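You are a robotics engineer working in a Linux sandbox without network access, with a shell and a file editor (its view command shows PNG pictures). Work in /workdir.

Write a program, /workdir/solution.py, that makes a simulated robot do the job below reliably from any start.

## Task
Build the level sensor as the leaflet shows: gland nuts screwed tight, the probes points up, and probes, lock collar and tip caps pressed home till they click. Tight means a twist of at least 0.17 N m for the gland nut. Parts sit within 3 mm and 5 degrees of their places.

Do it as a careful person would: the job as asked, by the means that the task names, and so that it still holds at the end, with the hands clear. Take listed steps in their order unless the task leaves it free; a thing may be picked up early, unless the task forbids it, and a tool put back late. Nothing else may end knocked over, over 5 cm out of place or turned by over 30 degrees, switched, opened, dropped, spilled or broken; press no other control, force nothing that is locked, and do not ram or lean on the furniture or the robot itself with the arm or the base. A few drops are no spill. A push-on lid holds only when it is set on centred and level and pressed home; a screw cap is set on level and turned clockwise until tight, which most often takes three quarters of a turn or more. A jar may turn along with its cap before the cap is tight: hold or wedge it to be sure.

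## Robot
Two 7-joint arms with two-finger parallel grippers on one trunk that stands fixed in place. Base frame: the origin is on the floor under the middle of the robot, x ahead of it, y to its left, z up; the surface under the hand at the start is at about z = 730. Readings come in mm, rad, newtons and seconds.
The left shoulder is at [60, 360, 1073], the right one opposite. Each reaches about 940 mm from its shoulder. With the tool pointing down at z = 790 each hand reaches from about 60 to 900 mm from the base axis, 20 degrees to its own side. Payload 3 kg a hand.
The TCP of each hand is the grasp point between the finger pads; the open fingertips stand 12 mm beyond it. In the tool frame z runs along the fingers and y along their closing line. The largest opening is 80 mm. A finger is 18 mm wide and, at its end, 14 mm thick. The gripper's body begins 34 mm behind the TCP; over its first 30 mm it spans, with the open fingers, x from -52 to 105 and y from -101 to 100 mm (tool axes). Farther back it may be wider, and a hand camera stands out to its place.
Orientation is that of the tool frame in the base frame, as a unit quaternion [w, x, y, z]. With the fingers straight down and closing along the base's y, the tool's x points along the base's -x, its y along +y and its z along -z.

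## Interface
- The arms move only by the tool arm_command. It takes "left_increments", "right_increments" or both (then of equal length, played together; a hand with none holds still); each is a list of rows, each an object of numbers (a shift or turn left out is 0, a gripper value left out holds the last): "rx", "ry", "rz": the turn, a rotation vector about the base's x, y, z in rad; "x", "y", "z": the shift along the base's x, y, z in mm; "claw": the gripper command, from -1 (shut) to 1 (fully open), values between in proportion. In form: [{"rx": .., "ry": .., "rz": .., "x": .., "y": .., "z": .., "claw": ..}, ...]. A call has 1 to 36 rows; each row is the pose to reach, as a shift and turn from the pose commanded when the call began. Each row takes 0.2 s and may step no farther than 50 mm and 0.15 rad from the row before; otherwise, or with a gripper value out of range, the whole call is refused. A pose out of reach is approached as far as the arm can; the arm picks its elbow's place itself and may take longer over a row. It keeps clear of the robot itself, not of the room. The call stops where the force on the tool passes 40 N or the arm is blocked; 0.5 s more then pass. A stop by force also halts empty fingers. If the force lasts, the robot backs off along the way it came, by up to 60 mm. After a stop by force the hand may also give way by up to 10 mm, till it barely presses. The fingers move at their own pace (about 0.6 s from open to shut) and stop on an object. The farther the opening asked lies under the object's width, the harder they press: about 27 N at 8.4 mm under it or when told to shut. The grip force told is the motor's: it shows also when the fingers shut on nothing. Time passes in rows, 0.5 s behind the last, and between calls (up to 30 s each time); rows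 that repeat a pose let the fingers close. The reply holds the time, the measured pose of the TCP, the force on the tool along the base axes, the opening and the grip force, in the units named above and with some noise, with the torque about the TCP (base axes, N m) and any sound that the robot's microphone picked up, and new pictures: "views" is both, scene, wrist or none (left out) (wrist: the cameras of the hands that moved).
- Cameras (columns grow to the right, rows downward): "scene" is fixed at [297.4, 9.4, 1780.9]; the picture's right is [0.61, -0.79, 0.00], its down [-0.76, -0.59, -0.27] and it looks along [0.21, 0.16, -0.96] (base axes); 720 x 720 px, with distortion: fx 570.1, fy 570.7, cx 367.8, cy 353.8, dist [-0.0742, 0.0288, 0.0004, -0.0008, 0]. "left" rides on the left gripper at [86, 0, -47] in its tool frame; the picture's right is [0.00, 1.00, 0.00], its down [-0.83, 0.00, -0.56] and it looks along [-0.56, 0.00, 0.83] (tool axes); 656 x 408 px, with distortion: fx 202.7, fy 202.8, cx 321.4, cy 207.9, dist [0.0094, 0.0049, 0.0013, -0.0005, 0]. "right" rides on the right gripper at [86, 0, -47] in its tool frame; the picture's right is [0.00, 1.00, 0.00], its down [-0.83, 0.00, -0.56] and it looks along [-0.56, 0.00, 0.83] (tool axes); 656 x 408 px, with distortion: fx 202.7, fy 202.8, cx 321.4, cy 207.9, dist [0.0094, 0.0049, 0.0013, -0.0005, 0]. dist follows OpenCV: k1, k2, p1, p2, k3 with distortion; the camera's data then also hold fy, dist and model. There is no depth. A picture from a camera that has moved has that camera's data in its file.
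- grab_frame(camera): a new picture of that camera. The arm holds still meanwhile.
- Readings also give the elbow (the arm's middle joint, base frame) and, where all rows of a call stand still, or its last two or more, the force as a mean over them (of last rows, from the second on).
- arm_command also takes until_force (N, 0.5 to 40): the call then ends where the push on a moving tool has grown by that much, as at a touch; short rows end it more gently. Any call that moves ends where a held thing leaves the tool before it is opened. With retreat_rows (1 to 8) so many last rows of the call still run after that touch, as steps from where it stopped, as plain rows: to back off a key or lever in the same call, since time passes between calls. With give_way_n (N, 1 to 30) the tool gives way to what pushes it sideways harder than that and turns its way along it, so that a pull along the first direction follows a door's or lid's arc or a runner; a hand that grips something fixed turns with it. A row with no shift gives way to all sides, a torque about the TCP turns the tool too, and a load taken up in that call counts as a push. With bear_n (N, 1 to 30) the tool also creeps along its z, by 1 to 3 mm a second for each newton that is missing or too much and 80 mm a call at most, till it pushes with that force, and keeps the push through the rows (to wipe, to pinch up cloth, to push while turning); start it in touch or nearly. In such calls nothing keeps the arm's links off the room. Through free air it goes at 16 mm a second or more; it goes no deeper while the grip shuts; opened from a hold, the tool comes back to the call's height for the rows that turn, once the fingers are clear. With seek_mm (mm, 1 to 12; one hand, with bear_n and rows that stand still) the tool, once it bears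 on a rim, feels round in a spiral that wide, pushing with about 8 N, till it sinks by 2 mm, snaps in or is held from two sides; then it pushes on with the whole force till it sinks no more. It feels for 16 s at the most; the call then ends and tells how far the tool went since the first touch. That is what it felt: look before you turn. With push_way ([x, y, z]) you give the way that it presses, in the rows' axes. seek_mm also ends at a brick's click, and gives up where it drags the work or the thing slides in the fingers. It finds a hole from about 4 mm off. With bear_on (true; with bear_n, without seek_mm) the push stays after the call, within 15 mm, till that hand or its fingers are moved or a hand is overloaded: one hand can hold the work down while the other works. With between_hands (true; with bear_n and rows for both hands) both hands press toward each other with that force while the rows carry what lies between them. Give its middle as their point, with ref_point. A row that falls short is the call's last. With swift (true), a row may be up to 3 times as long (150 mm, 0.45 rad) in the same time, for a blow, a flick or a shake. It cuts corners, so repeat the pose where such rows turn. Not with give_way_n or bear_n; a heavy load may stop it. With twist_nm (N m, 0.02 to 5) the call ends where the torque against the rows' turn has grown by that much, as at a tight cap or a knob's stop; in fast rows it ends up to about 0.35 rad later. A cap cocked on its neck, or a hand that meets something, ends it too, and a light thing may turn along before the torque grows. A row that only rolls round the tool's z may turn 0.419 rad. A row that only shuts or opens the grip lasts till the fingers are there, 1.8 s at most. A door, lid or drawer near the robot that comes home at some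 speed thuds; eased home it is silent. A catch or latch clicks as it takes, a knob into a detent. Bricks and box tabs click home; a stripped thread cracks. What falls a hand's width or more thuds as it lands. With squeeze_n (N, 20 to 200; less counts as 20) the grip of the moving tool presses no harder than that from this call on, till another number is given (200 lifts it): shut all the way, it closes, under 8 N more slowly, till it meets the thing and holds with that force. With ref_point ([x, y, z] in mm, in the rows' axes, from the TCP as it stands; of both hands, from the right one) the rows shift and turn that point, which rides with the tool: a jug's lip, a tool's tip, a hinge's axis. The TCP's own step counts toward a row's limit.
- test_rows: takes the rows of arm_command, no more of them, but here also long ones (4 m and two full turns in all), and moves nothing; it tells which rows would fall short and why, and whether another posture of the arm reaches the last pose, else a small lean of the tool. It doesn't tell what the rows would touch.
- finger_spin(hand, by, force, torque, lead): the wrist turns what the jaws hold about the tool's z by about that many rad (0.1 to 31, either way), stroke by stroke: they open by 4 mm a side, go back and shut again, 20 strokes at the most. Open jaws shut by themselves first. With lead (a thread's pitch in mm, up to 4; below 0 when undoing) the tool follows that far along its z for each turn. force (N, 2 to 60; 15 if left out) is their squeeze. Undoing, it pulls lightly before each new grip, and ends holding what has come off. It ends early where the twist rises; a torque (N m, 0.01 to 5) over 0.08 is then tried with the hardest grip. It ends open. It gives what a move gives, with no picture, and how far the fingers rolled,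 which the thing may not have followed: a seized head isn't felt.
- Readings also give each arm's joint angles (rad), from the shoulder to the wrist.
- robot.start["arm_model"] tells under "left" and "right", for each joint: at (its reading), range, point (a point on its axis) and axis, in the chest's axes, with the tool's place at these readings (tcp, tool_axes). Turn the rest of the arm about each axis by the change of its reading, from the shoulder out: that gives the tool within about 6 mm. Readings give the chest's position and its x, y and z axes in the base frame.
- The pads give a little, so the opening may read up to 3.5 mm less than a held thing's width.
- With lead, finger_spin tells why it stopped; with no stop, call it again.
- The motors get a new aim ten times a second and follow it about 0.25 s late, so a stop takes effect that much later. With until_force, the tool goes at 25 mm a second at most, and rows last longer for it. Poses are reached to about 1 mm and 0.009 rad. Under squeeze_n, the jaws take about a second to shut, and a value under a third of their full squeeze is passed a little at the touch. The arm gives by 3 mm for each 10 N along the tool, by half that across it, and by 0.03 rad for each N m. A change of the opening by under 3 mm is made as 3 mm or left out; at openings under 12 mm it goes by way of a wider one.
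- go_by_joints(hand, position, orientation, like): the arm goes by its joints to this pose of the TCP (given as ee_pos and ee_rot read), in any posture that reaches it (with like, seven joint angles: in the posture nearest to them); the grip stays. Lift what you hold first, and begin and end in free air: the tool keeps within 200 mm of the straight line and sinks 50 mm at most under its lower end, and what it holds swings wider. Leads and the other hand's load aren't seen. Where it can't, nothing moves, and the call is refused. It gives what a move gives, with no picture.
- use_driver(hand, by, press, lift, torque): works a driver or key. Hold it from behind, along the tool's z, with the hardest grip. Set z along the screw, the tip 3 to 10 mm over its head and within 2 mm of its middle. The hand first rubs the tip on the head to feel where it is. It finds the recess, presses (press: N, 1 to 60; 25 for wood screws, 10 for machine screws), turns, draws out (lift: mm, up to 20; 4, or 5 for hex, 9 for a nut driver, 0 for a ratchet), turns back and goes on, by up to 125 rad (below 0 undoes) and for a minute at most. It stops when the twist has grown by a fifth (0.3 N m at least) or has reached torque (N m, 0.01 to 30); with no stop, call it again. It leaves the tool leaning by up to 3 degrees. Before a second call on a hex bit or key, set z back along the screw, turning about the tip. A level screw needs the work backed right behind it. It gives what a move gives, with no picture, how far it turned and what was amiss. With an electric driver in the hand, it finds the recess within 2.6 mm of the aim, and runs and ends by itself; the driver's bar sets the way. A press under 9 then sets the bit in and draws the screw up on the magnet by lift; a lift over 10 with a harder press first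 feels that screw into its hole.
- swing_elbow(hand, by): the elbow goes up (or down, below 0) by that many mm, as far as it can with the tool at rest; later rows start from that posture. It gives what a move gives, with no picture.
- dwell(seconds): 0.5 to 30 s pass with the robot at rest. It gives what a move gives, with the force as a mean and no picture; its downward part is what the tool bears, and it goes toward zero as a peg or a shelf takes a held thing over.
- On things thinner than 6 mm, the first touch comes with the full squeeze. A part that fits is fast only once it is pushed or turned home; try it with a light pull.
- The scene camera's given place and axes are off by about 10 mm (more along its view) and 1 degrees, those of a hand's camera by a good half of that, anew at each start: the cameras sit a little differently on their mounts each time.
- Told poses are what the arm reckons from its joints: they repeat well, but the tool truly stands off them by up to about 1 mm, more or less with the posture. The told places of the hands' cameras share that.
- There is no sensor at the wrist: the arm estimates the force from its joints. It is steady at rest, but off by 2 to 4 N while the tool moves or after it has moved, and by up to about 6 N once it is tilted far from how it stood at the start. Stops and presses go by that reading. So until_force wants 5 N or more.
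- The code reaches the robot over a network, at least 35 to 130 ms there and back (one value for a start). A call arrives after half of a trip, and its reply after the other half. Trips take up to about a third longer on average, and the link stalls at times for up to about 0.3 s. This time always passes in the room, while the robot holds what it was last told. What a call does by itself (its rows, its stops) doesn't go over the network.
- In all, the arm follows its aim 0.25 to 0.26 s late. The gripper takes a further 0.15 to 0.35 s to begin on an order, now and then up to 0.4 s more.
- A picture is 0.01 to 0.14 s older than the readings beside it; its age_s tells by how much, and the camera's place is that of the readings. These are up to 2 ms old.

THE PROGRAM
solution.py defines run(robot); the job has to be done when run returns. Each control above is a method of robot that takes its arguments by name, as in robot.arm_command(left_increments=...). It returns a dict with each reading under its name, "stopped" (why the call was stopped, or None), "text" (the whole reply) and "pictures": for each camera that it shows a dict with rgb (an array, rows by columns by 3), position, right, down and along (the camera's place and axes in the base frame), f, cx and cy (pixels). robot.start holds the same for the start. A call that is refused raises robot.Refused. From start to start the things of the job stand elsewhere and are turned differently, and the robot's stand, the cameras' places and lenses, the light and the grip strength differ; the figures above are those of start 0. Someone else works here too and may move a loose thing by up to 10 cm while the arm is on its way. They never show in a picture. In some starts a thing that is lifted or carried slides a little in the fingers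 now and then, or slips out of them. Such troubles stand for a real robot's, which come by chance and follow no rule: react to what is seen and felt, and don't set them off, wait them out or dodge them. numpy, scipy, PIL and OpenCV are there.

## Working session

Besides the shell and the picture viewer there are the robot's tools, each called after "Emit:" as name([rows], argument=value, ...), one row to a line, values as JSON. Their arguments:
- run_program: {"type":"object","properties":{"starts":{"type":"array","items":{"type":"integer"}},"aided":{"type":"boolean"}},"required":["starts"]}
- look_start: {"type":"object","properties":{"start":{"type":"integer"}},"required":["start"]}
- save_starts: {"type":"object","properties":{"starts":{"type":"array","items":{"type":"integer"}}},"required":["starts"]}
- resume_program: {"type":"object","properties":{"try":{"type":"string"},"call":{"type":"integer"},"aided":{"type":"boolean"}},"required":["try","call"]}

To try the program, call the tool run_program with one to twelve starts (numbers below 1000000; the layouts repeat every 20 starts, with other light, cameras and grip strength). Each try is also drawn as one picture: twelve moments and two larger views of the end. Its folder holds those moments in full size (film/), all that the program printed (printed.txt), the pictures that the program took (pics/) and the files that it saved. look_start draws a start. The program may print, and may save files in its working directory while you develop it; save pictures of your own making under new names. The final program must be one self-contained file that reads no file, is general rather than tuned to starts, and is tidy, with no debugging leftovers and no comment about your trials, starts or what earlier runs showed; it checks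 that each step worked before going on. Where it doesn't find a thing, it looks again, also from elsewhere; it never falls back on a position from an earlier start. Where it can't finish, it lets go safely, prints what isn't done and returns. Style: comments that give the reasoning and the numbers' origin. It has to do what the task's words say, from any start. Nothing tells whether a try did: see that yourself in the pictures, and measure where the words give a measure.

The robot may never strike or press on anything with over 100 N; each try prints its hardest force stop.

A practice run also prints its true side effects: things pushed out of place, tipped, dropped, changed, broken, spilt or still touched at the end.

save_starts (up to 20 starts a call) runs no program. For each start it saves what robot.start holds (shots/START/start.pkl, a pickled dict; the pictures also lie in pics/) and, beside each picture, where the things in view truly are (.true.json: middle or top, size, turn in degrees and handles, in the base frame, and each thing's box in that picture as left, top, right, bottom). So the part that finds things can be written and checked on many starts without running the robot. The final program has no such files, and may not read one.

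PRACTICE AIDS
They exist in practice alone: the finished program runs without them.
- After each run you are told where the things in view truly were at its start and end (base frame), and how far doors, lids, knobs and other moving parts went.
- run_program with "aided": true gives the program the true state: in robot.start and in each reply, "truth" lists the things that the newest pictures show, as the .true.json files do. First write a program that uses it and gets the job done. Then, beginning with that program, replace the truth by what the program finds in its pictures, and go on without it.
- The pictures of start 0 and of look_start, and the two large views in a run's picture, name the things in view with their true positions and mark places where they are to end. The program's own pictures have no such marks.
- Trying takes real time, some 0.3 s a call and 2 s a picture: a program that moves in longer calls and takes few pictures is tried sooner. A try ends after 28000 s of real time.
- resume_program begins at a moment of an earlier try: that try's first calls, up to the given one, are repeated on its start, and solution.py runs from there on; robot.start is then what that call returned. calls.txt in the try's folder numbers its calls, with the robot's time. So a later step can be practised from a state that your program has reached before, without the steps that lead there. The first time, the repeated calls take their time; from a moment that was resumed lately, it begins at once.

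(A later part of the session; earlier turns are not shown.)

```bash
        if shape is PROBE and not part.stands_tall:
            self.find_point(part)
        return True

    def find_point(self, probe):
        """Which end of a fallen probe is the pointed one shows only from close by."""
        ends = [probe.pose @ frame(UP * z) for z in (0, PROBE.height)]
        views = [view for end in ends for view in self.hand.look_round(end[:3, 3], 2, 22, [probe])]
        masks = self.scene.masks(probe, views, [probe])
        for view, mask in zip(views, masks):
            view.paint(mask, carry(probe.pose, rod(10, (22, PROBE.height - 22))), 0)
        fits = [self.scene.fit(way, views, (0.5, 0.5, 3, 0.3, 0.3, 0), masks, way.pose @ frame(UP * 100), (6, 4, 2, 2))
                for way in (probe, probe.end_for_end())]
        probe.pose = max(fits, key=lambda fit: fit.score).part.pose


EOF
python - <<'EOF'
p='/workdir/src/60_survey.py'; s=open(p).read(); s=s.replace("*ends, 1))\n\n\n\nclass Crew","*ends, 1))\n\n\nclass Crew"); open(p,'w').write(s)
EOF
cat > src/65_work.py <<'EOF'
# ---------------------------------------------------------------------------
# The work: the head and all that is threaded onto it.
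# ---------------------------------------------------------------------------

class Work:
    def __init__(self, link, scene, head):
        self.link, self.scene, self.head = link, scene, head
        self.built = {}      # seat: part, whether it is home or not
        self.fast = set()    # the seats where the twist has risen or a click has been heard
        self.done = set()
        self.doubted = []    # the click fits to press again, because one of them was heard to come loose
        self.snaps = self.pops = 0   # as many as have been accounted for

    @property
    def parts(self):
        return [self.head, *self.built.values()]

    @property
    def clicked(self):
        return [seat for seat in SEATS if seat.fastening == 'click' and seat in self.fast]

    @property
    def loose(self):
        return self.link.snaps - self.link.pops < len(self.clicked)

    def next_seat(self):
        if not self.loose:
            self.doubted = []
        elif self.link.pops > self.pops:   # the newest is the likeliest; a cap passes the push on to its probe
            capped = [seat.stud for seat in self.clicked if seat.shape is CAP]
            self.doubted = [seat for seat in self.clicked[::-1] if not (seat.shape is PROBE and seat.stud in capped)]
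        self.pops = self.link.pops
        return next(iter(self.doubted + [seat for seat in SEATS if seat not in self.done]), None)

    def move(self, pose):
        change = pose @ inverse(self.head.pose)
        slight = apart(pose[:3, 3], self.head.foot) < 1.5 and abs(bearing(change[:, 0])) < 1
        for part in self.built.values():
            if not (slight and part.shape is PROBE):   # their points are measured better by themselves
                part.pose = change @ part.pose
        self.head.pose = pose

    def track(self, views):
        """Measure the head and the probes' points anew; tells whether the head is about where it was."""
        fit = self.scene.fit(self.head, views, (3, 3, 0, 0, 0, 2))
        if fit.score < SEEN:
            return False
        self.move(fit.part.pose)
        for part in self.built.values():
            if part.shape is PROBE and len(views) > 1:
                fit = self.scene.fit(part, views, (0.3, 0.3, 0.5, 0.3, 0.3, 0), pivot=frame(part.foot),
                                     reaches=(3, 2, 2))
                part.pose = fit.part.pose if fit.score > 0.25 else part.pose
        return True

    def find_again(self, hand):
        """Look for the head after someone has moved it, from so high up that no probe can be met."""
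        scene, middle = self.scene, self.head.middle
        views = hand.look_round(middle, 4, 260, self.parts, best_slant=25)
        spots = scene.spots(HEAD, middle, 160, views, 2, self.parts)
        fits = [scene.best(guesses, views, self.parts) for guesses in spots]
        found, score = max(fits, key=lambda fit: fit.score, default=(None, 0))
        if score > 0.25:   # the plate hides much of it
            yaw = bearing(self.head.pose[:, 0])
            self.move(frame((*found.foot[:2], TABLE), yaw + wrap(bearing(found.pose[:, 0]) - yaw, 180)))
        raise Mishap('the sensor head was not where it had been')

    def mouth(self, seat):
        """The pose of a part as its foot meets the work."""
        pose = self.head.pose @ frame((seat.stud * PITCH, 0, seat.mouth))
        if seat.foot < 70:
            return pose
        points = {other.stud: carry(part.pose, (0, 0, PROBE.height))
                  for other, part in self.built.items() if other.shape is PROBE}
        middle = points[seat.stud] if seat.shape.round else np.mean(list(points.values()), 0)
        return frame((*middle[:2], pose[2, 3]), bearing(points[1] - points[-1]))

    def home(self, seat):
        return frame(UP * (seat.foot - seat.mouth)) @ self.mouth(seat)

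    def is_in(self, part, seat):
        """Whether a part has gone a good way into its seat."""
        return (apart(part.foot, self.mouth(seat)[:3, 3]) < 5 and tilt_of(part.pose) < 12
                and -4 < part.foot[2] - TABLE - seat.foot < 0.75 * (seat.mouth - seat.foot))

    def is_home(self, part, seat):
        fast = seat.fastening == 'lay' or seat in self.fast and seat not in self.doubted
        return fast and part.foot[2] - TABLE - seat.foot < 2.5 and tilt_of(part.pose) < 4

    def found_in(self, seat, views):
        """The part that the pictures show in a seat, home or not."""
        scene, mouth, expected = self.scene, self.mouth(seat), self.built.pop(seat, None)
        spare = [part for part in scene.astray + scene.parts if part.shape is seat.shape and part not in self.parts]
        part = expected or min(spare, key=lambda part: apart(part.foot, mouth[:3, 3]))
        if part is not expected and part in scene.parts and apart(part.foot, mouth[:3, 3]) > 20:
            return None
        guesses = [Part(seat.shape, frame(UP * (z - seat.mouth)) @ mouth)
                   for z in spread(seat.foot, (seat.foot + 3 * seat.mouth) / 4, 8)[:5]]
        masks = scene.masks(guesses[0], views, [part])
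        fits = [scene.fit(guess, views, (1, 1, 2, 1, 1, 1), masks, reaches=(4, 3, 2, 2)) for guess in guesses]
        fit = max(fits, key=lambda fit: fit.score + 0.08 * (fit is fits[0]))
        if fit.score > 0.7 * SEEN and self.is_in(fit.part, seat):
            scene.regain(part, fit.part.pose)
            self.built[seat] = part
            return part
        if expected in scene.parts:
            scene.lose(expected)
        return None


EOF
cat > src/68_holds.py <<'EOF'
# ---------------------------------------------------------------------------
# Ways to hold a part.
# ---------------------------------------------------------------------------

# `width` is what the pads shut on, `span` what they have to get round, and `touch`
# a line of points, 1 mm apart, along which they meet the part.
Hold = namedtuple('Hold', 'cost stance width span touch')

PAD_MIDDLE = 4.   # beyond the TCP


def line(start, end):
    return np.linspace(start, end, int(np.linalg.norm(np.subtract(end, start))) + 1)


def pads_at(place, stance):
    return stance._replace(place=place - PAD_MIDDLE * stance.pose[:3, 2])


def holds_on_bar(part):
    shape, level = part.shape, frame(yaw=bearing(part.pose[:, 0]))
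    height = min(shape.hold, shape.height)
    touch = carry(part.pose, line((-shape.length / 2, 0, height), (shape.length / 2, 0, height)))
    slides = [0, -8, 8] + [share * shape.length for share in (-0.4, -0.32, -0.25, 0.25, 0.32, 0.4) if shape is not HEAD]
    for turn, lean, slide in itertools.product((0, 180), (0, -15, 15, -30, 30), slides):
        stance = Stance.of((part.pose if tilt_of(part.pose) > 4 else level) @ frame(yaw=turn, tilt=lean) @ FINGERS_DOWN)
        if abs(stance.roll) < 55:   # fingers that slant need more room to come straight down
            yield Hold(abs(slide) + abs(lean), pads_at(carry(part.pose, (slide, 0, shape.hold)), stance), shape.width,
                       shape.width + 24 * np.tan(np.radians(abs(stance.roll))), touch)


def holds_on_round(part):
    shape, yaw = part.shape, bearing(part.axis)
    touch = carry(part.pose, line((0, 0, 0), UP * shape.waist))
    leans = (0, -12, 12, -20, 24, -30, 36, 48, 62, 76)
    if not 8 < tilt_of(part.pose) < 172:
        ways = [(0, each, 0, 0) for each in range(0, 360, 10)]
    elif shape.small:   # the pads straighten one that they meet askew
        ways = [(1.5 * abs(slide) + abs(skew), yaw + turn + skew, slide, skew) for turn, slide, skew
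                in itertools.product((0, 180), (0, -3, 3, -6, 6), (0, -14, 14, -27, 27))]
    else:
        ways = [(0.1 * abs(slide), yaw + turn, slide, 0) for turn in (0, 180)
                for slide in spread(-shape.height / 2, shape.height / 2, 12)]
    for (cost, each, slide, skew), lean in itertools.product(ways, leans):
        stance = Stance(part.middle, each, lean)
        slide -= (shape.hold - shape.height / 2) * (part.axis @ stance.pose[:3, 2])
        yield Hold(cost + 0.4 * abs(lean), pads_at(part.middle + part.axis * slide, stance), shape.width,
                   shape.width + 0.8 * shape.height * np.sin(np.radians(abs(skew))), touch)

    if shape.small and abs(tilt_of(part.pose) - 90) < 15:   # by its ends, to get it away from what it lies against
        touch = line(part.middle - UP * shape.width / 3, part.middle + UP * shape.width / 3)
        for turn, lean, slide in itertools.product((90, 270), leans[:7], (0, -3, 3, -6, 6)):
            stance = pads_at(part.middle + heading(yaw + turn) * slide, Stance(part.middle, yaw + turn, lean))
            yield Hold(60 + abs(slide) + 0.4 * abs(lean), stance, shape.height, shape.height, touch)


def bite(stance, touch):
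    """How many mm of the line lie well inside the pads."""
    x, _, z = carry(inverse(stance.pose), touch).T
    return ramp(np.minimum(9 - abs(x), 9 - abs(z - 3)), 0, 2.5).sum()


def meets_palm(stance, part):
    x, _, z = carry(inverse(stance.pose) @ part.pose, part.shape.skin).T
    return ((-57 < x) & (x < 110) & (z < -30)).any()


def upright_lean(grip):
    return np.degrees(np.arctan2(grip[0, 2], -grip[2, 2]))


def carrying(grip, pose, yaw):
    """The stance that holds a part with this grip upright at the place of `pose`."""
    stance = Stance(np.zeros(3), yaw, upright_lean(grip))
    return stance.shifted(pose[:3, 3] - stance.pose[:3, :3] @ grip[:3, 3])


def least(choices):
    return min((choice.cost for choice in choices), default=np.inf)


EOF
cat > src/70_job.py <<'EOF'
# ---------------------------------------------------------------------------
# The job.
# ---------------------------------------------------------------------------

STANDOFF = 22.   # over a grip, for the last look
HOVER = 2.5      # over the mouth of a hole, between tries
PATIENCE = 20    # goes at one step; turning a part over takes some of them

# A probe finds its hole from 1.2 mm off, the other parts from more. These rings leave no place farther than that.
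RINGS = [(0, 0)] + [radius * heading(yaw)[:2] for radius, count in ((1.7, 6), (3.3, 10))
                    for yaw in np.arange(count) * 360 / count]


class Job:
    def __init__(self, robot):
        self.crew = Crew(robot)
        self.link, self.scene = self.crew.link, self.crew.scene
        self.work = None
        self.rooms = []     # the clearances round the work, with a tight and a wide margin
        self.fresh = None   # pictures of the work, while nothing has touched it since
        self.goes = 0
        self.chance = np.random.default_rng(0)

    @property
    def hand(self):
        return self.crew.hand

    def persist(self, step, *arguments):
        """Have goes at a step till it tells that it is done."""
        self.goes = 0
        while self.goes < PATIENCE:
            try:
                if step(*arguments):
                    return True
                self.goes += 1
            except Mishap as mishap:
                print(f'Trying again: {mishap}.')
                self.goes += mishap.weight
        return False

    def take_stock(self):
        self.work = Work(self.link, self.scene, self.crew.survey())
        return True

    def tidy_up(self, shape):
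        """Put down what is not needed now, and look for what has just gone astray: it may lie in the way."""
        if self.hand.load and self.hand.load.shape is not shape:
            self.set_down()
        for part in self.scene.astray[:]:
            if not part.sought and not self.hand.load:
                self.fresh = None
                self.crew.search(part, everywhere=False)

    def spare(self, shape):
        """The part of this shape to take next: the nearest to the work of those that have given the least trouble."""
        return min((part for part in self.scene.parts if part.shape is shape and part not in self.work.built.values()),
                   key=lambda part: (len(part.failed), apart(part.middle, self.work.head.foot)), default=None)

    def locate(self, shape):
        """A spare part, freshly measured."""
        for part in self.scene.astray:
            if part.shape is shape:
                if self.crew.search(part, everywhere=True):
                    return part
                raise NotFound(f'a {shape.name} is nowhere to be seen')
        part = self.spare(shape)
        if not self.crew.examine(part):
            raise Mishap(f'the {shape.name} is not where it was')
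        return part

    def inspect(self):
        """Pictures of the work by the camera of the hand that is going to work on it."""
        if not self.fresh or self.fresh[0].lens is not self.hand.lens:
            work, self.fresh = self.work, None
            top = max(solid[:, 2].max() for part in work.parts for solid in part.solids)
            views = self.hand.look_round(np.array([*work.head.foot[:2], top - 15]), 2, 70, work.parts)
            if not work.track(views):
                work.find_again(self.hand)
            self.fresh = views
        return self.fresh

    # -- Picking up ----------------------------------------------------------

    def plan_grips(self, hand, part, seat=None, without=()):
        """The ways for this hand to take a part, costed along with the way into the seat that each leaves."""
        shape, choices, put_costs = part.shape, [], {}
        holds = [hold for hold in (holds_on_round if shape.round else holds_on_bar)(part)
                 if bite(hold.stance, hold.touch) > 2 and hand.strain(hold.stance) < np.inf]
        ways = [part, part.end_for_end()] if shape.reversible else [part]
        for penalty, slack, margin in ((0, 6, 4), (12, 4, 2), (30, 2.5, 1)) if holds else ():
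            room = Clearance(self.scene, margin, [part, *without])
            for hold in holds:
                gap = min(hold.span + 2 * slack, Hand.WIDE)
                lift = max(room.lift(hold.stance, [hold.width, gap]), 0)
                stance = hold.stance.raised(lift)
                held = bite(stance, hold.touch)
                if held < 2 or meets_palm(stance, part):
                    continue
                cost = hold.cost + penalty + 1.5 * lift + 4 * max(7 - held, 0) + hand.strain(stance)
                if seat:
                    grips = [inverse(stance.pose) @ way.pose for way in ways]
                    key = tuple(np.round([*grips[0][:3, 2] * 10, *grips[0][:3, 3] / 5]))
                    if key not in put_costs:
                        put_costs[key] = min(self.put_cost(hand, seat, grip) for grip in grips)
                    cost += put_costs[key]
                # A thin thing that lies flat is only caught with the fingertips right on the table.
                deeper = 2.5 * (min(shape.width, shape.height) <= 5 and lift > 0.5 and not part.stands_tall)
                choices.append(Choice(cost + self.chance.uniform(0, 1 + 6 * len(part.failed)),
                                      stance.raised(STANDOFF), stance.raised(-deeper), gap, hold.width))
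            if least(choices) < penalty + 12:
                break
        return choices

    def put_cost(self, hand, seat, grip):
        """What it takes to get a part from this grip into its seat, at worst by way of the table."""
        lean = upright_lean(grip)
        return min(least(self.plan_puts(hand, seat, grip, step=30)), 80 + abs(lean - np.clip(lean, -20, 50)))

    def fetch(self, part, seat=None):
        """Pick a part up with the hand that has the best way to it; if neither has one, make room."""
        nearer = self.crew.hand_for(part.middle)
        self.rooms = [Clearance(self.scene, margin, [part]) for margin in (1.5, 4)]
        plans, costs = {}, {}
        for hand in sorted(self.crew.hands, key=lambda hand: hand is not nearer):
            handicap = 30 * part.failed.count(hand) + 40 * (hand is not nearer)
            if handicap < min(costs.values(), default=np.inf):
                plans[hand] = self.plan_grips(hand, part, seat)
                costs[hand] = least(plans[hand]) + handicap
        hand = self.crew.turn_to(min(costs, key=costs.get))
        try:
            if not plans[hand] or len(part.failed) % 5 == 4 and not part.stands_tall:
                self.make_room(part, seat)
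            if seat:
                self.inspect()
            self.pick(part, plans[hand])
        except Mishap:
            part.failed.append(hand)
            raise
        if seat and part.shape.reversible and (self.put_cost(hand, seat, inverse(hand.tool) @ part.end_for_end().pose)
                                               < self.put_cost(hand, seat, hand.grip)):
            hand.regrip(part.end_for_end().pose)

    def pick(self, part, choices):
        hand = self.hand
        choice = hand.travel(choices)
        fit = self.scene.fit(part, [hand.look()], (1, 1, 0, 0, 0, 0), reaches=(4, 3, 2))
        if fit.score > 0.25:
            choice = choice._replace(stance=choice.stance.shifted(fit.part.foot - part.foot))
            part.pose = fit.part.pose
        elif not part.failed:   # if it is found there again, it is only the hand's shadow that hides it
            raise Mishap(f'the {part.shape.name} is no longer where it was')
        hand.settle(lambda: choice.stance.place - hand.stance.place)
        hand.lower(choice.stance.place[2] - choice.then.place[2], force=8)
        if hand.stance.place[2] > choice.stance.place[2] - STANDOFF + 3:
            hand.rise(STANDOFF)
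            raise Mishap(f'the fingers met something on their way down to the {part.shape.name}')
        hand.take(part, choice.width)

    def make_room(self, part, seat):
        """Take away the spare part that keeps the hand from this one. If there is none, push this one."""
        others = [other for other in self.scene.parts if other not in (part, *self.work.parts)
                  and other.shape not in (LEAFLET, PROBE) and apart(other.middle, part.middle) < 160]

        def cost_without(gone):
            return min(least(self.plan_grips(self.hand, part, seat, gone)), 1e3)

        if others and cost_without(others) < cost_without([]) - 20:
            other = min(others, key=lambda other: cost_without([other]) + apart(other.middle, part.middle) / 2
                        - other.shape.height / 4 + 1e3 * len(other.failed))
            if self.crew.examine(other):
                other.failed.append(self.hand)
                self.pick(other, self.plan_grips(self.hand, other))
        elif not part.stands_tall and part not in self.work.built.values():
            self.shove(part)
        raise Mishap(f'the {part.shape.name} was hard to get at')

    def shove(self, part):
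        """Push a part along with the shut fingers; best near its top, so that one on its edge falls flat."""
        hand, points = self.hand, carry(part.pose, part.shape.skin)
        room, things, choices = Clearance(self.scene, 2, [part]), self.scene.relief(0.5, [part]), []
        lengthwise = bearing(part.axis if part.shape.round else part.pose[:, 0])
        for way, aside, depth in itertools.product(lengthwise + np.arange(0, 360, 30), (0, -7, 7), (5, 12, 24)):
            along, across, height = carry(inverse(frame(part.middle, way)), points).T
            met = (abs(across - aside) < 7) & (height > height.max() - depth + 2)
            if not met.any():
                continue
            length = min(45 + np.ptp(along), 170)
            start = carry(frame(part.middle, way), (along[met].min() - 20, aside, height.max() - depth + 12))
            steps = np.outer(spread(0, length, 8), heading(way))
            blocked = np.mean([(things.at(points + step) > points[:, 2] + 3).mean() for step in steps])
            for yaw in way + np.arange(0, 360, 90):
                stance = Stance(start, yaw)
                end = stance.shifted(steps[-1])
                cost = (hand.strain(stance) + hand.strain(end) + depth + abs(aside) + 0.2 * length + 500 * blocked
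                        + self.chance.uniform(0, 15))
                if (cost < np.inf and self.scene.on_table(end.place + 60 * heading(way))
                        and all(room.lift(stance.shifted(step), [0]) < 1 for step in steps)):
                    choices.append(Choice(cost, stance.raised(STANDOFF), end, gap=1))
        choice, self.fresh = hand.travel(choices), None
        if not hand.lower(STANDOFF, force=8):
            way = choice.then.place - choice.stance.place + UP * STANDOFF
            hand.send([dict(zip('xyz', way * share)) for share in spread(0, 1, 0.04)[1:]], until_force=10)
        self.scene.lose(part)

    def regard(self, view):
        """Measure how the load sits in the fingers. One picture tells its distance poorly, so the
        least telling story wins: it is as it was taken, it slid down, or it went any way."""
        hand, part, shape = self.hand, self.hand.load, self.hand.load.shape
        pivot, masks = frame(hand.stance.place, hand.stance.yaw), [view.clear_of()]
        flat = 0 if shape.round else 1
        turn = 0 if shape.small else 0.2 if shape is PROBE else 200 / shape.size   # a small part's lean hardly shows
        steady = self.scene.fit(part, [view], (0.7, 0.5, 0, flat, turn, flat), masks, pivot, (3, 2, 2))
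        stories = [(steady.score - 0.05 * shape.small * apart(steady.part.foot, part.foot) ** 2, steady)]
        any_way = 0.08 if hand.offers > 1 or abs(hand.stance.lean) > 45 and not shape.round else 0.3
        for penalty, xs in ((0.06, [0]), (any_way, [-4, 4])) if shape is not PROBE else ():   # its slide is felt
            turns = 3 * turn * (len(xs) > 1 or not shape.round)
            for x, z, angle in itertools.product(xs, (3, -2, -7), {-turns, 0, turns}):
                guess = Part(shape, pivot @ nudge(np.array([x, 0, z, 0, angle, 0])) @ inverse(pivot) @ part.pose)
                fit = self.scene.fit(guess, [view], (abs(x), 0.5, 4, flat, turns, flat), masks, pivot, (7, 4, 3, 2, 2))
                stories.append((fit.score - penalty, fit))
        hand.regrip(max(stories, key=lambda story: story[0])[1].part.pose)

    # -- Putting down --------------------------------------------------------

    def plan_puts(self, hand, seat, grip, step=15):
        """The stances from which a part in this grip can go into its seat."""
        shape, mouth, lean = seat.shape, self.work.mouth(seat), upright_lean(grip)
        lopsided = not shape.round and abs(grip[0, 3]) > 16   # the plate would droop
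        if abs(grip[1, 2]) > 0.5 or lopsided or abs(lean) > (115 if shape.height > 20 else 38):
            return []
        yaws = bearing(mouth[:, 0]) + np.arange(0, 360, step if shape.round else 180)
        gaps = [shape.width, shape.width + 9]
        may_fall = 0 if seat.fastening != 'lay' else 30 if shape.round else 6
        choices = []
        for stance in (carrying(grip, mouth, yaw) for yaw in yaws):
            home = stance.raised(seat.foot - seat.mouth)
            cost = hand.strain(stance.raised(25)) + hand.strain(home) + 0.1 * abs(lean) + 15 * (lean < -45)
            if cost < np.inf and self.rooms[0].lift(home, gaps) <= may_fall:
                cramped = self.rooms[1].lift(home, gaps) > may_fall
                across = abs(np.cos(np.radians(stance.yaw - bearing(mouth[:, 0]))))   # the row hides itself lengthwise
                choices.append(Choice(cost + 12 * cramped + 6 * across, stance.raised(12), home))
        return choices

    def free_spots(self, part):
        """(cost, place, yaws of the hand) for putting a part aside."""
        hand, plank, tabletop = self.hand, self.scene.boards[0], self.crew.tabletop
        if part.shape is PLATE and part.contains(self.scene.slots(plank)[1].middle, 10):
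            # The probes keep the hand from the plate's middle. On the gasket's empty ribs it is clear of them.
            return [(0, self.scene.slots(plank)[0].foot, [hand.stance.yaw])]
        edge, things = tabletop.room([part])
        size = part.shape.size / 2
        cost = (np.maximum(size + 140 - things, 0) + 3 * np.maximum(size + 60 - edge, 0) + 1e4 * (edge < 35)
                + 0.1 * tabletop.distance(part.middle) + np.maximum(abs(tabletop.distance(hand.shoulder) - 530) - 150, 0))
        if hand in part.failed:   # let the other hand have a go
            cost += 0.5 * np.maximum(np.maximum(*[tabletop.distance(each.shoulder) for each in self.crew.hands]), 700)
        return [(1e4 - score, np.array([*place, TABLE]), range(0, 360, 30))
                for score, place, _ in tabletop.chart.peaks(lambda _: 1e4 - cost, [0], 60, 8)]

    def set_down(self):
        """Put the load on a free spot. A part that can only go in upright is put as upright as the hand
        can lean near the table; the others may also lie, and a probe has to."""
        hand, part, shape = self.hand, self.hand.load, self.hand.load.shape
        tilts = [-90, 90] if shape is PROBE else [0, -90, 90] if shape.round and shape.height > 20 else [0]
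        aims = [wrap(upright_lean(hand.grip) + tilt) for tilt in tilts] if abs(hand.grip[1, 2]) < 0.5 else [0]
        leans = {(lean, abs(lean - aim) + 0.2 * abs(lean)) for aim in aims for lean in np.clip(aim, -20, (50, 70))}
        room, choices = Clearance(self.scene, 3, [part]), []
        for (cost, spot, yaws), (lean, lean_cost) in itertools.product(self.free_spots(part), leans):
            for yaw in yaws:
                points = carry(Stance(np.zeros(3), yaw, lean).pose @ hand.grip, shape.solids[0][0])
                stance = Stance(spot - (*points.mean(0)[:2], points[:, 2].min()), yaw, lean)
                lift = max(room.lift(stance, [hand.gap + 9], hand.load_points), 0)
                facing = abs(wrap(yaw - bearing(spot - hand.shoulder) - 180 * (lean > 20)))   # wrist on the near side
                if lift < 8:
                    choices.append(Choice(cost + 3 * lean_cost + lift + hand.strain(stance) + 0.1 * facing,
                                          stance.raised(lift + STANDOFF), stance.raised(lift)))
        hand.travel(choices)
        hand.lower(STANDOFF + 8, force=6, pace=3)
        hand.release()

    def site_head(self):
        """Stand the head between the boards where both hands reach it at full height, with room
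        for them all round. Tells whether it stands so."""
        head, tabletop = self.work.head, self.crew.tabletop
        self.tidy_up(HEAD)
        if not self.hand.load:
            self.locate(HEAD)
        edge, things = tabletop.room([head])
        x, y = np.moveaxis(tabletop.chart.xy, 2, 0)
        far = np.maximum(*[tabletop.distance(hand.shoulder) for hand in self.crew.hands])
        between = (self.scene.boards[1].foot[1] < y) & (y < self.scene.boards[0].foot[1])

        def merit(yaw):
            to_edge, to_things = (tabletop.least_along(layer, yaw, 2 * PITCH) for layer in (edge, things))
            shortfalls = ((far - 680, 1), (170 - to_things, 0.5), (88 - to_things, 5), (62 - to_edge, 5),
                          (420 - x, 1), (self.scene.table[0, 0] + 115 - x, 5))
            return (1e4 * between - 0.1 * far - 0.3 * abs(yaw)
                    - sum(weight * np.maximum(short, 0) for short, weight in shortfalls))

        score, place, yaw = tabletop.chart.peaks(merit, [0, -20, -40], 50)[0]
        if not self.hand.load:
            now = merit(wrap(bearing(head.pose[:, 0]), 180))[tabletop.distance(head.foot) < 8].max()
            if now > score - 15 and tilt_of(head.pose) < 4:
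                head.pose, self.fresh = frame((*head.foot[:2], TABLE), bearing(head.pose[:, 0])), None
                head.pose = with_gland_ahead(head, self.inspect())
                return True
            self.fetch(head)
        hand = self.hand
        stances = [carrying(hand.grip, frame((*place, TABLE)), yaw + turn) for turn in (0, 180)]
        hand.travel([Choice(hand.strain(stance) + 0.1 * abs(hand.wound(stance).yaw - hand.stance.yaw),
                            stance.raised(12), stance) for stance in stances])
        hand.lower(22, force=7, pace=3)
        hand.release()
        return False

    # -- Building ------------------------------------------------------------

    def build_in(self, seat):
        """One go at getting a part into its seat; tells whether it is home."""
        work = self.work
        self.tidy_up(seat.shape)
        if not self.hand.load:
            spare = self.spare(seat.shape)
            self.crew.turn_to(self.crew.hand_for(spare.middle) if spare and not self.goes else self.hand)
            views, part = self.inspect(), work.built.get(seat)
            if self.goes and (seat not in work.clicked or seat in work.doubted):   # a click is proof enough
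                part = work.found_in(seat, views)
            if part and work.is_home(part, seat):
                part.pose = part.pose if seat.shape is PROBE else work.home(seat)
                return True
            if not part:
                work.fast.discard(seat)
                part = self.locate(seat.shape)
            if seat.fastening != 'screw' or seat not in work.built:
                self.fetch(part, seat)

        hand = self.hand
        if hand.load and not work.is_in(hand.load, seat):
            work.built.pop(seat, None)
            self.rooms = [Clearance(self.scene, margin, [hand.load]) for margin in (1.5, 4)]
            choices = self.plan_puts(hand, seat, hand.grip)
            if not choices or hand.offers > 1 + (seat.shape is PROBE):
                hand.load.failed += [hand] * (hand.offers > 0)
                self.set_down()
                return False
            self.offer(seat, choices)
        self.fresh = None
        {'lay': self.lay, 'screw': self.screw, 'click': self.click}[seat.fastening](seat)
        return False

    def offer(self, seat, choices):
        """Bring the load to its seat and feel for the way in."""
        hand, part, work = self.hand, self.hand.load, self.work
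        hand.offers, self.fresh = hand.offers + 1, None
        if not part.shape.round:   # a bar hides the work from the camera, so look from beside it
            choices = [each._replace(stance=each.stance.shifted(side * 80 * each.stance.pose[:3, 1] + 15 * UP))
                       for each in choices for side in (-1, 1)]
        choice = hand.travel(choices)
        view = hand.look()
        self.regard(view)
        if not work.track([view]) and abs(choice.then.lean) < 45 and hand.offers == 1:
            work.find_again(hand)

        mouth, yaw = work.mouth(seat), choice.then.yaw
        if not part.shape.round:
            yaw += wrap(bearing(mouth[:, 0]) - bearing(part.pose[:, 0]), 180)
        hover, depth = 10, min(0.25 * (seat.mouth - seat.foot), 8) + 1.5
        hand.move(carrying(hand.grip, mouth, yaw).raised(hover), pace=20)
        for offset in RINGS:
            aim = mouth[:3, 3] + frame(yaw=yaw)[:3, :2] @ offset
            hand.settle(lambda: aim + UP * hover - part.foot)
            hand.lower(hover + depth + 2, force=6, pace=2)
            if part.foot[2] < aim[2] - depth + 1.5:
                return
            if part.foot[2] > aim[2] + 1:   # nothing is there to touch: the part has slid down in the fingers
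                hand.regrip(frame(UP * (aim[2] - part.foot[2])) @ part.pose)
            hover = HOVER
            hand.rise(aim[2] + hover + 1.5 - part.foot[2])
        self.withdraw(seat, 'did not go in')

    def withdraw(self, seat, reason):
        hand, part = self.hand, self.hand.load
        hand.rise(TABLE + seat.mouth + 15 - part.foot[2])
        if part.shape is CAP:
            hand.regrip(part.end_for_end().pose)   # its ends look much alike: it may be the closed one
        raise Mishap(f'the {seat} {reason}')

    def let_go(self, seat, pose):
        part = self.work.built[seat] = self.hand.load
        self.hand.release()
        part.pose = pose

    def lay(self, seat):
        """Let the part down as far as the hand can follow; it slides the rest."""
        hand = self.hand
        depth = hand.load.foot[2] - TABLE - seat.foot
        room = Clearance(self.scene, 1.5, [hand.load])
        hand.lower(depth - max(room.lift(hand.stance.raised(-depth), [hand.gap, hand.gap + 9]), -1), force=9)
        self.let_go(seat, self.work.home(seat))

    def click(self, seat):
        hand, part, work, idle = self.hand, self.hand.load, self.work, self.hand.push
        home = TABLE + seat.foot
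        if hand.lower(part.foot[2] - home - 9, force=8) and part.foot[2] > home + 16:
            self.withdraw(seat, 'stuck on its way')
        for force in (18, 23, 28):   # the fits take at 10 to 20 N
            if self.link.snaps == work.snaps:
                hand.lower(max(part.foot[2] - home, 0) + 8, force=max(force - hand.push + idle, 5), pace=1.5)
        if self.link.snaps == work.snaps and seat not in work.fast:
            self.withdraw(seat, 'did not click')
        work.snaps, work.doubted = self.link.snaps, [other for other in work.doubted if other != seat]
        work.fast.add(seat)
        # The arm is a spring of 0.3 mm a newton along the tool and half that across it. Take off the
        # push, all but what its reading may be off: a pull of 7 N would draw the probe.
        hand.rise((hand.push - idle - 4) * 0.15 * (1 + abs(hand.tool[2, 2])))
        self.let_go(seat, work.home(seat))

    def screw(self, seat):
        hand, work = self.hand, self.work
        if hand.load:
            hand.lower(hand.load.foot[2] - TABLE - seat.foot - 4.5, force=5, pace=1.5)
            self.let_go(seat, hand.load.pose)
        nut = work.built[seat]
        place = np.array([*work.mouth(seat)[:2, 3], nut.foot[2] + NUT.hold + PAD_MIDDLE])
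        if abs(hand.stance.lean) > 4 or np.linalg.norm(hand.stance.place - place) > 5:
            hand.travel([Choice(hand.strain(stance), stance, gap=NUT.width + 9)
                         for stance in (Stance(place, yaw) for yaw in range(0, 360, 30))])
        hand.move(Stance(place, hand.stance.yaw), pace=5)
        hand.settle(lambda: place - hand.stance.place)
        for _ in range(3):
            # The thread's pitch is 1.5 mm. The torque asked leaves room over the 0.17 N m that count as tight.
            stopped = self.link.call('finger_spin', hand=hand.side, by=31, force=15, torque=0.25, lead=1.5)
            twist = re.search(r'about ([\d.]+) N m', str(stopped))
            if 'rose to the torque' in str(stopped) or twist and float(twist.group(1)) >= 0.2:
                work.fast.add(seat)
            if stopped or hand.stance.place[2] < TABLE + seat.foot + NUT.hold:
                break

    def build(self):
        if not (self.persist(self.take_stock) and self.persist(self.site_head)):
            return
        for _ in range(2 * len(SEATS)):   # some may have to be pressed again
            seat = self.work.next_seat()
            if not seat:
                return
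            self.work.done.discard(seat)
            if not self.persist(self.build_in, seat):
                return
            self.work.done.add(seat)

    def clear_hands(self):
        for hand in sorted(self.crew.hands, key=lambda hand: hand is not self.hand):
            try:
                if hand.load:
                    self.set_down()
                hand.park()
            except Mishap as mishap:
                print(f'Could not clear the {hand.side} hand: {mishap}.')

    def report(self):
        missing = [str(seat) for seat in SEATS if not (self.work and seat in self.work.done)]
        if self.work and self.work.loose:
            missing.append('a click fit that was heard to come loose')
        print('Not done: ' + '; '.join(missing) + '.' if missing else 'The level sensor is built.')


def run(robot):
    job = Job(robot)
    job.build()
    job.clear_hands()
    job.report()
EOF
cat > tmp/e2.py <<'EOF'
exec(open('/workdir/tmp/ed.py').read())
sub(H,"""    def release(self):""","""    def regrip(self, pose):
        \"\"\"Take note that the load sits otherwise in the fingers.\"\"\"
        self.load.pose, self.grip = pose, inverse(self.tool) @ pose

    def release(self):""")
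sub(H,"""    def settle(self, miss):""","""    def move(self, stance, pace):
        if not self.follow(stance, pace=pace):
            raise NoWay(f'the {self.side} arm fell short')

    def settle(self, miss):""")
sub(V,"""    def least_along(""","""    def distance(self, place):
        return np.linalg.norm(self.chart.xy - place[:2], axis=2)

    def least_along(""")
open('/workdir/src/00_head.py','w').write('''"""Builds the level sensor as its leaflet shows.

The hand cameras are calibrated on the two boards, and every part is found by its
colour and measured by fitting its shape to the edges in several pictures. The head
is stood where both arms reach it, and each part is brought by the hand that has the
best way to it. Each step goes round the same loop - look, pick, measure in the
fingers, feel the way in, fasten - till pictures, clicks and twist show the part home.
A part that has slipped or has been moved is searched for and taken as it lies.
"""
''')
EOF
python tmp/e2.py; echo "W,K='/workdir/src/65_work.py','/workdir/src/68_holds.py'" >> tmp/ed.py; python tmp/build.py; awk 'length>120{print FILENAME": "FNR": "length}' src/*.py; python -m pyflakes solution.py 2>&1 | head
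```

```text
1994 lines
src/40_scene.py: 96: 121
src/70_job.py: 253: 122
python3.13: No module named pyflakes
```

```bash
cd /workdir; for r in runs/013_* runs/015_* runs/016_*; do awk -v r=$r '/ take /{t=$1; n=$4" "$5; sub(/\[.*/,"",n)} /left the tool/{printf "%s %s taken %.0f slip +%.1f at %s %s %s\n", r, n, t, $1-t, $4,$5,$6}' $r/log.txt; done; for r in runs/016_*; do echo $r $(grep -c ' take ' $r/log.txt) takes; done
```

```text
runs/013_start24 mounting plate taken 180 slip +1.5 at [481.6, 296.5, 819.6]
runs/013_start28 gland nut taken 233 slip +1.8 at [515.2, 165.8, 823.7]
runs/013_start28 gland nut taken 326 slip +2.4 at [691.8, -269.6, 851.2]
runs/013_start34 gasket  taken 107 slip +0.0 at [549.0, 469.7, 814.3]
runs/015_start27 red sleeve taken 1135 slip +3.9 at [486.4, 13.4, 1091.7]
runs/015_start27 tip cap taken 1654 slip +0.0 at [576.4, -146.1, 929.5]
runs/016_start23 gasket  taken 109 slip +1.5 at [470.8, 78.5, 828.6]
runs/016_start24 gasket  taken 156 slip +1.1 at [480.3, 273.4, 797.0]
runs/016_start25 gland nut taken 411 slip +0.0 at [485.3, -143.4, 819.1]
runs/016_start25 gland nut taken 668 slip +1.7 at [542.7, 79.3, 822.6]
runs/016_start32 mounting plate taken 182 slip +1.3 at [434.3, 358.4, 807.3]
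runs/016_start32 gland nut taken 344 slip +0.0 at [646.9, -126.5, 811.3]
runs/016_start32 gland nut taken 760 slip +1.7 at [404.3, -62.8, 822.5]
runs/016_start35 mounting plate taken 169 slip +1.4 at [532.8, 289.0, 821.4]
runs/016_start38 probe  taken 828 slip +1.8 at [562.1, 231.4, 996.8]
runs/016_start39 mounting plate taken 141 slip +0.0 at [551.0, 558.6, 825.8]
runs/016_start39 gland nut taken 453 slip +0.0 at [720.2, 101.4, 805.2]
runs/016_start39 probe  taken 838 slip +0.0 at [629.6, 596.4, 986.4]
runs/016_start23 2 takes
runs/016_start24 4 takes
runs/016_start25 13 takes
runs/016_start29 19 takes
runs/016_start30 30 takes
runs/016_start31 21 takes
runs/016_start32 20 takes
runs/016_start33 17 takes
runs/016_start35 7 takes
runs/016_start36 6 takes
runs/016_start38 10 takes
runs/016_start39 13 takes
```

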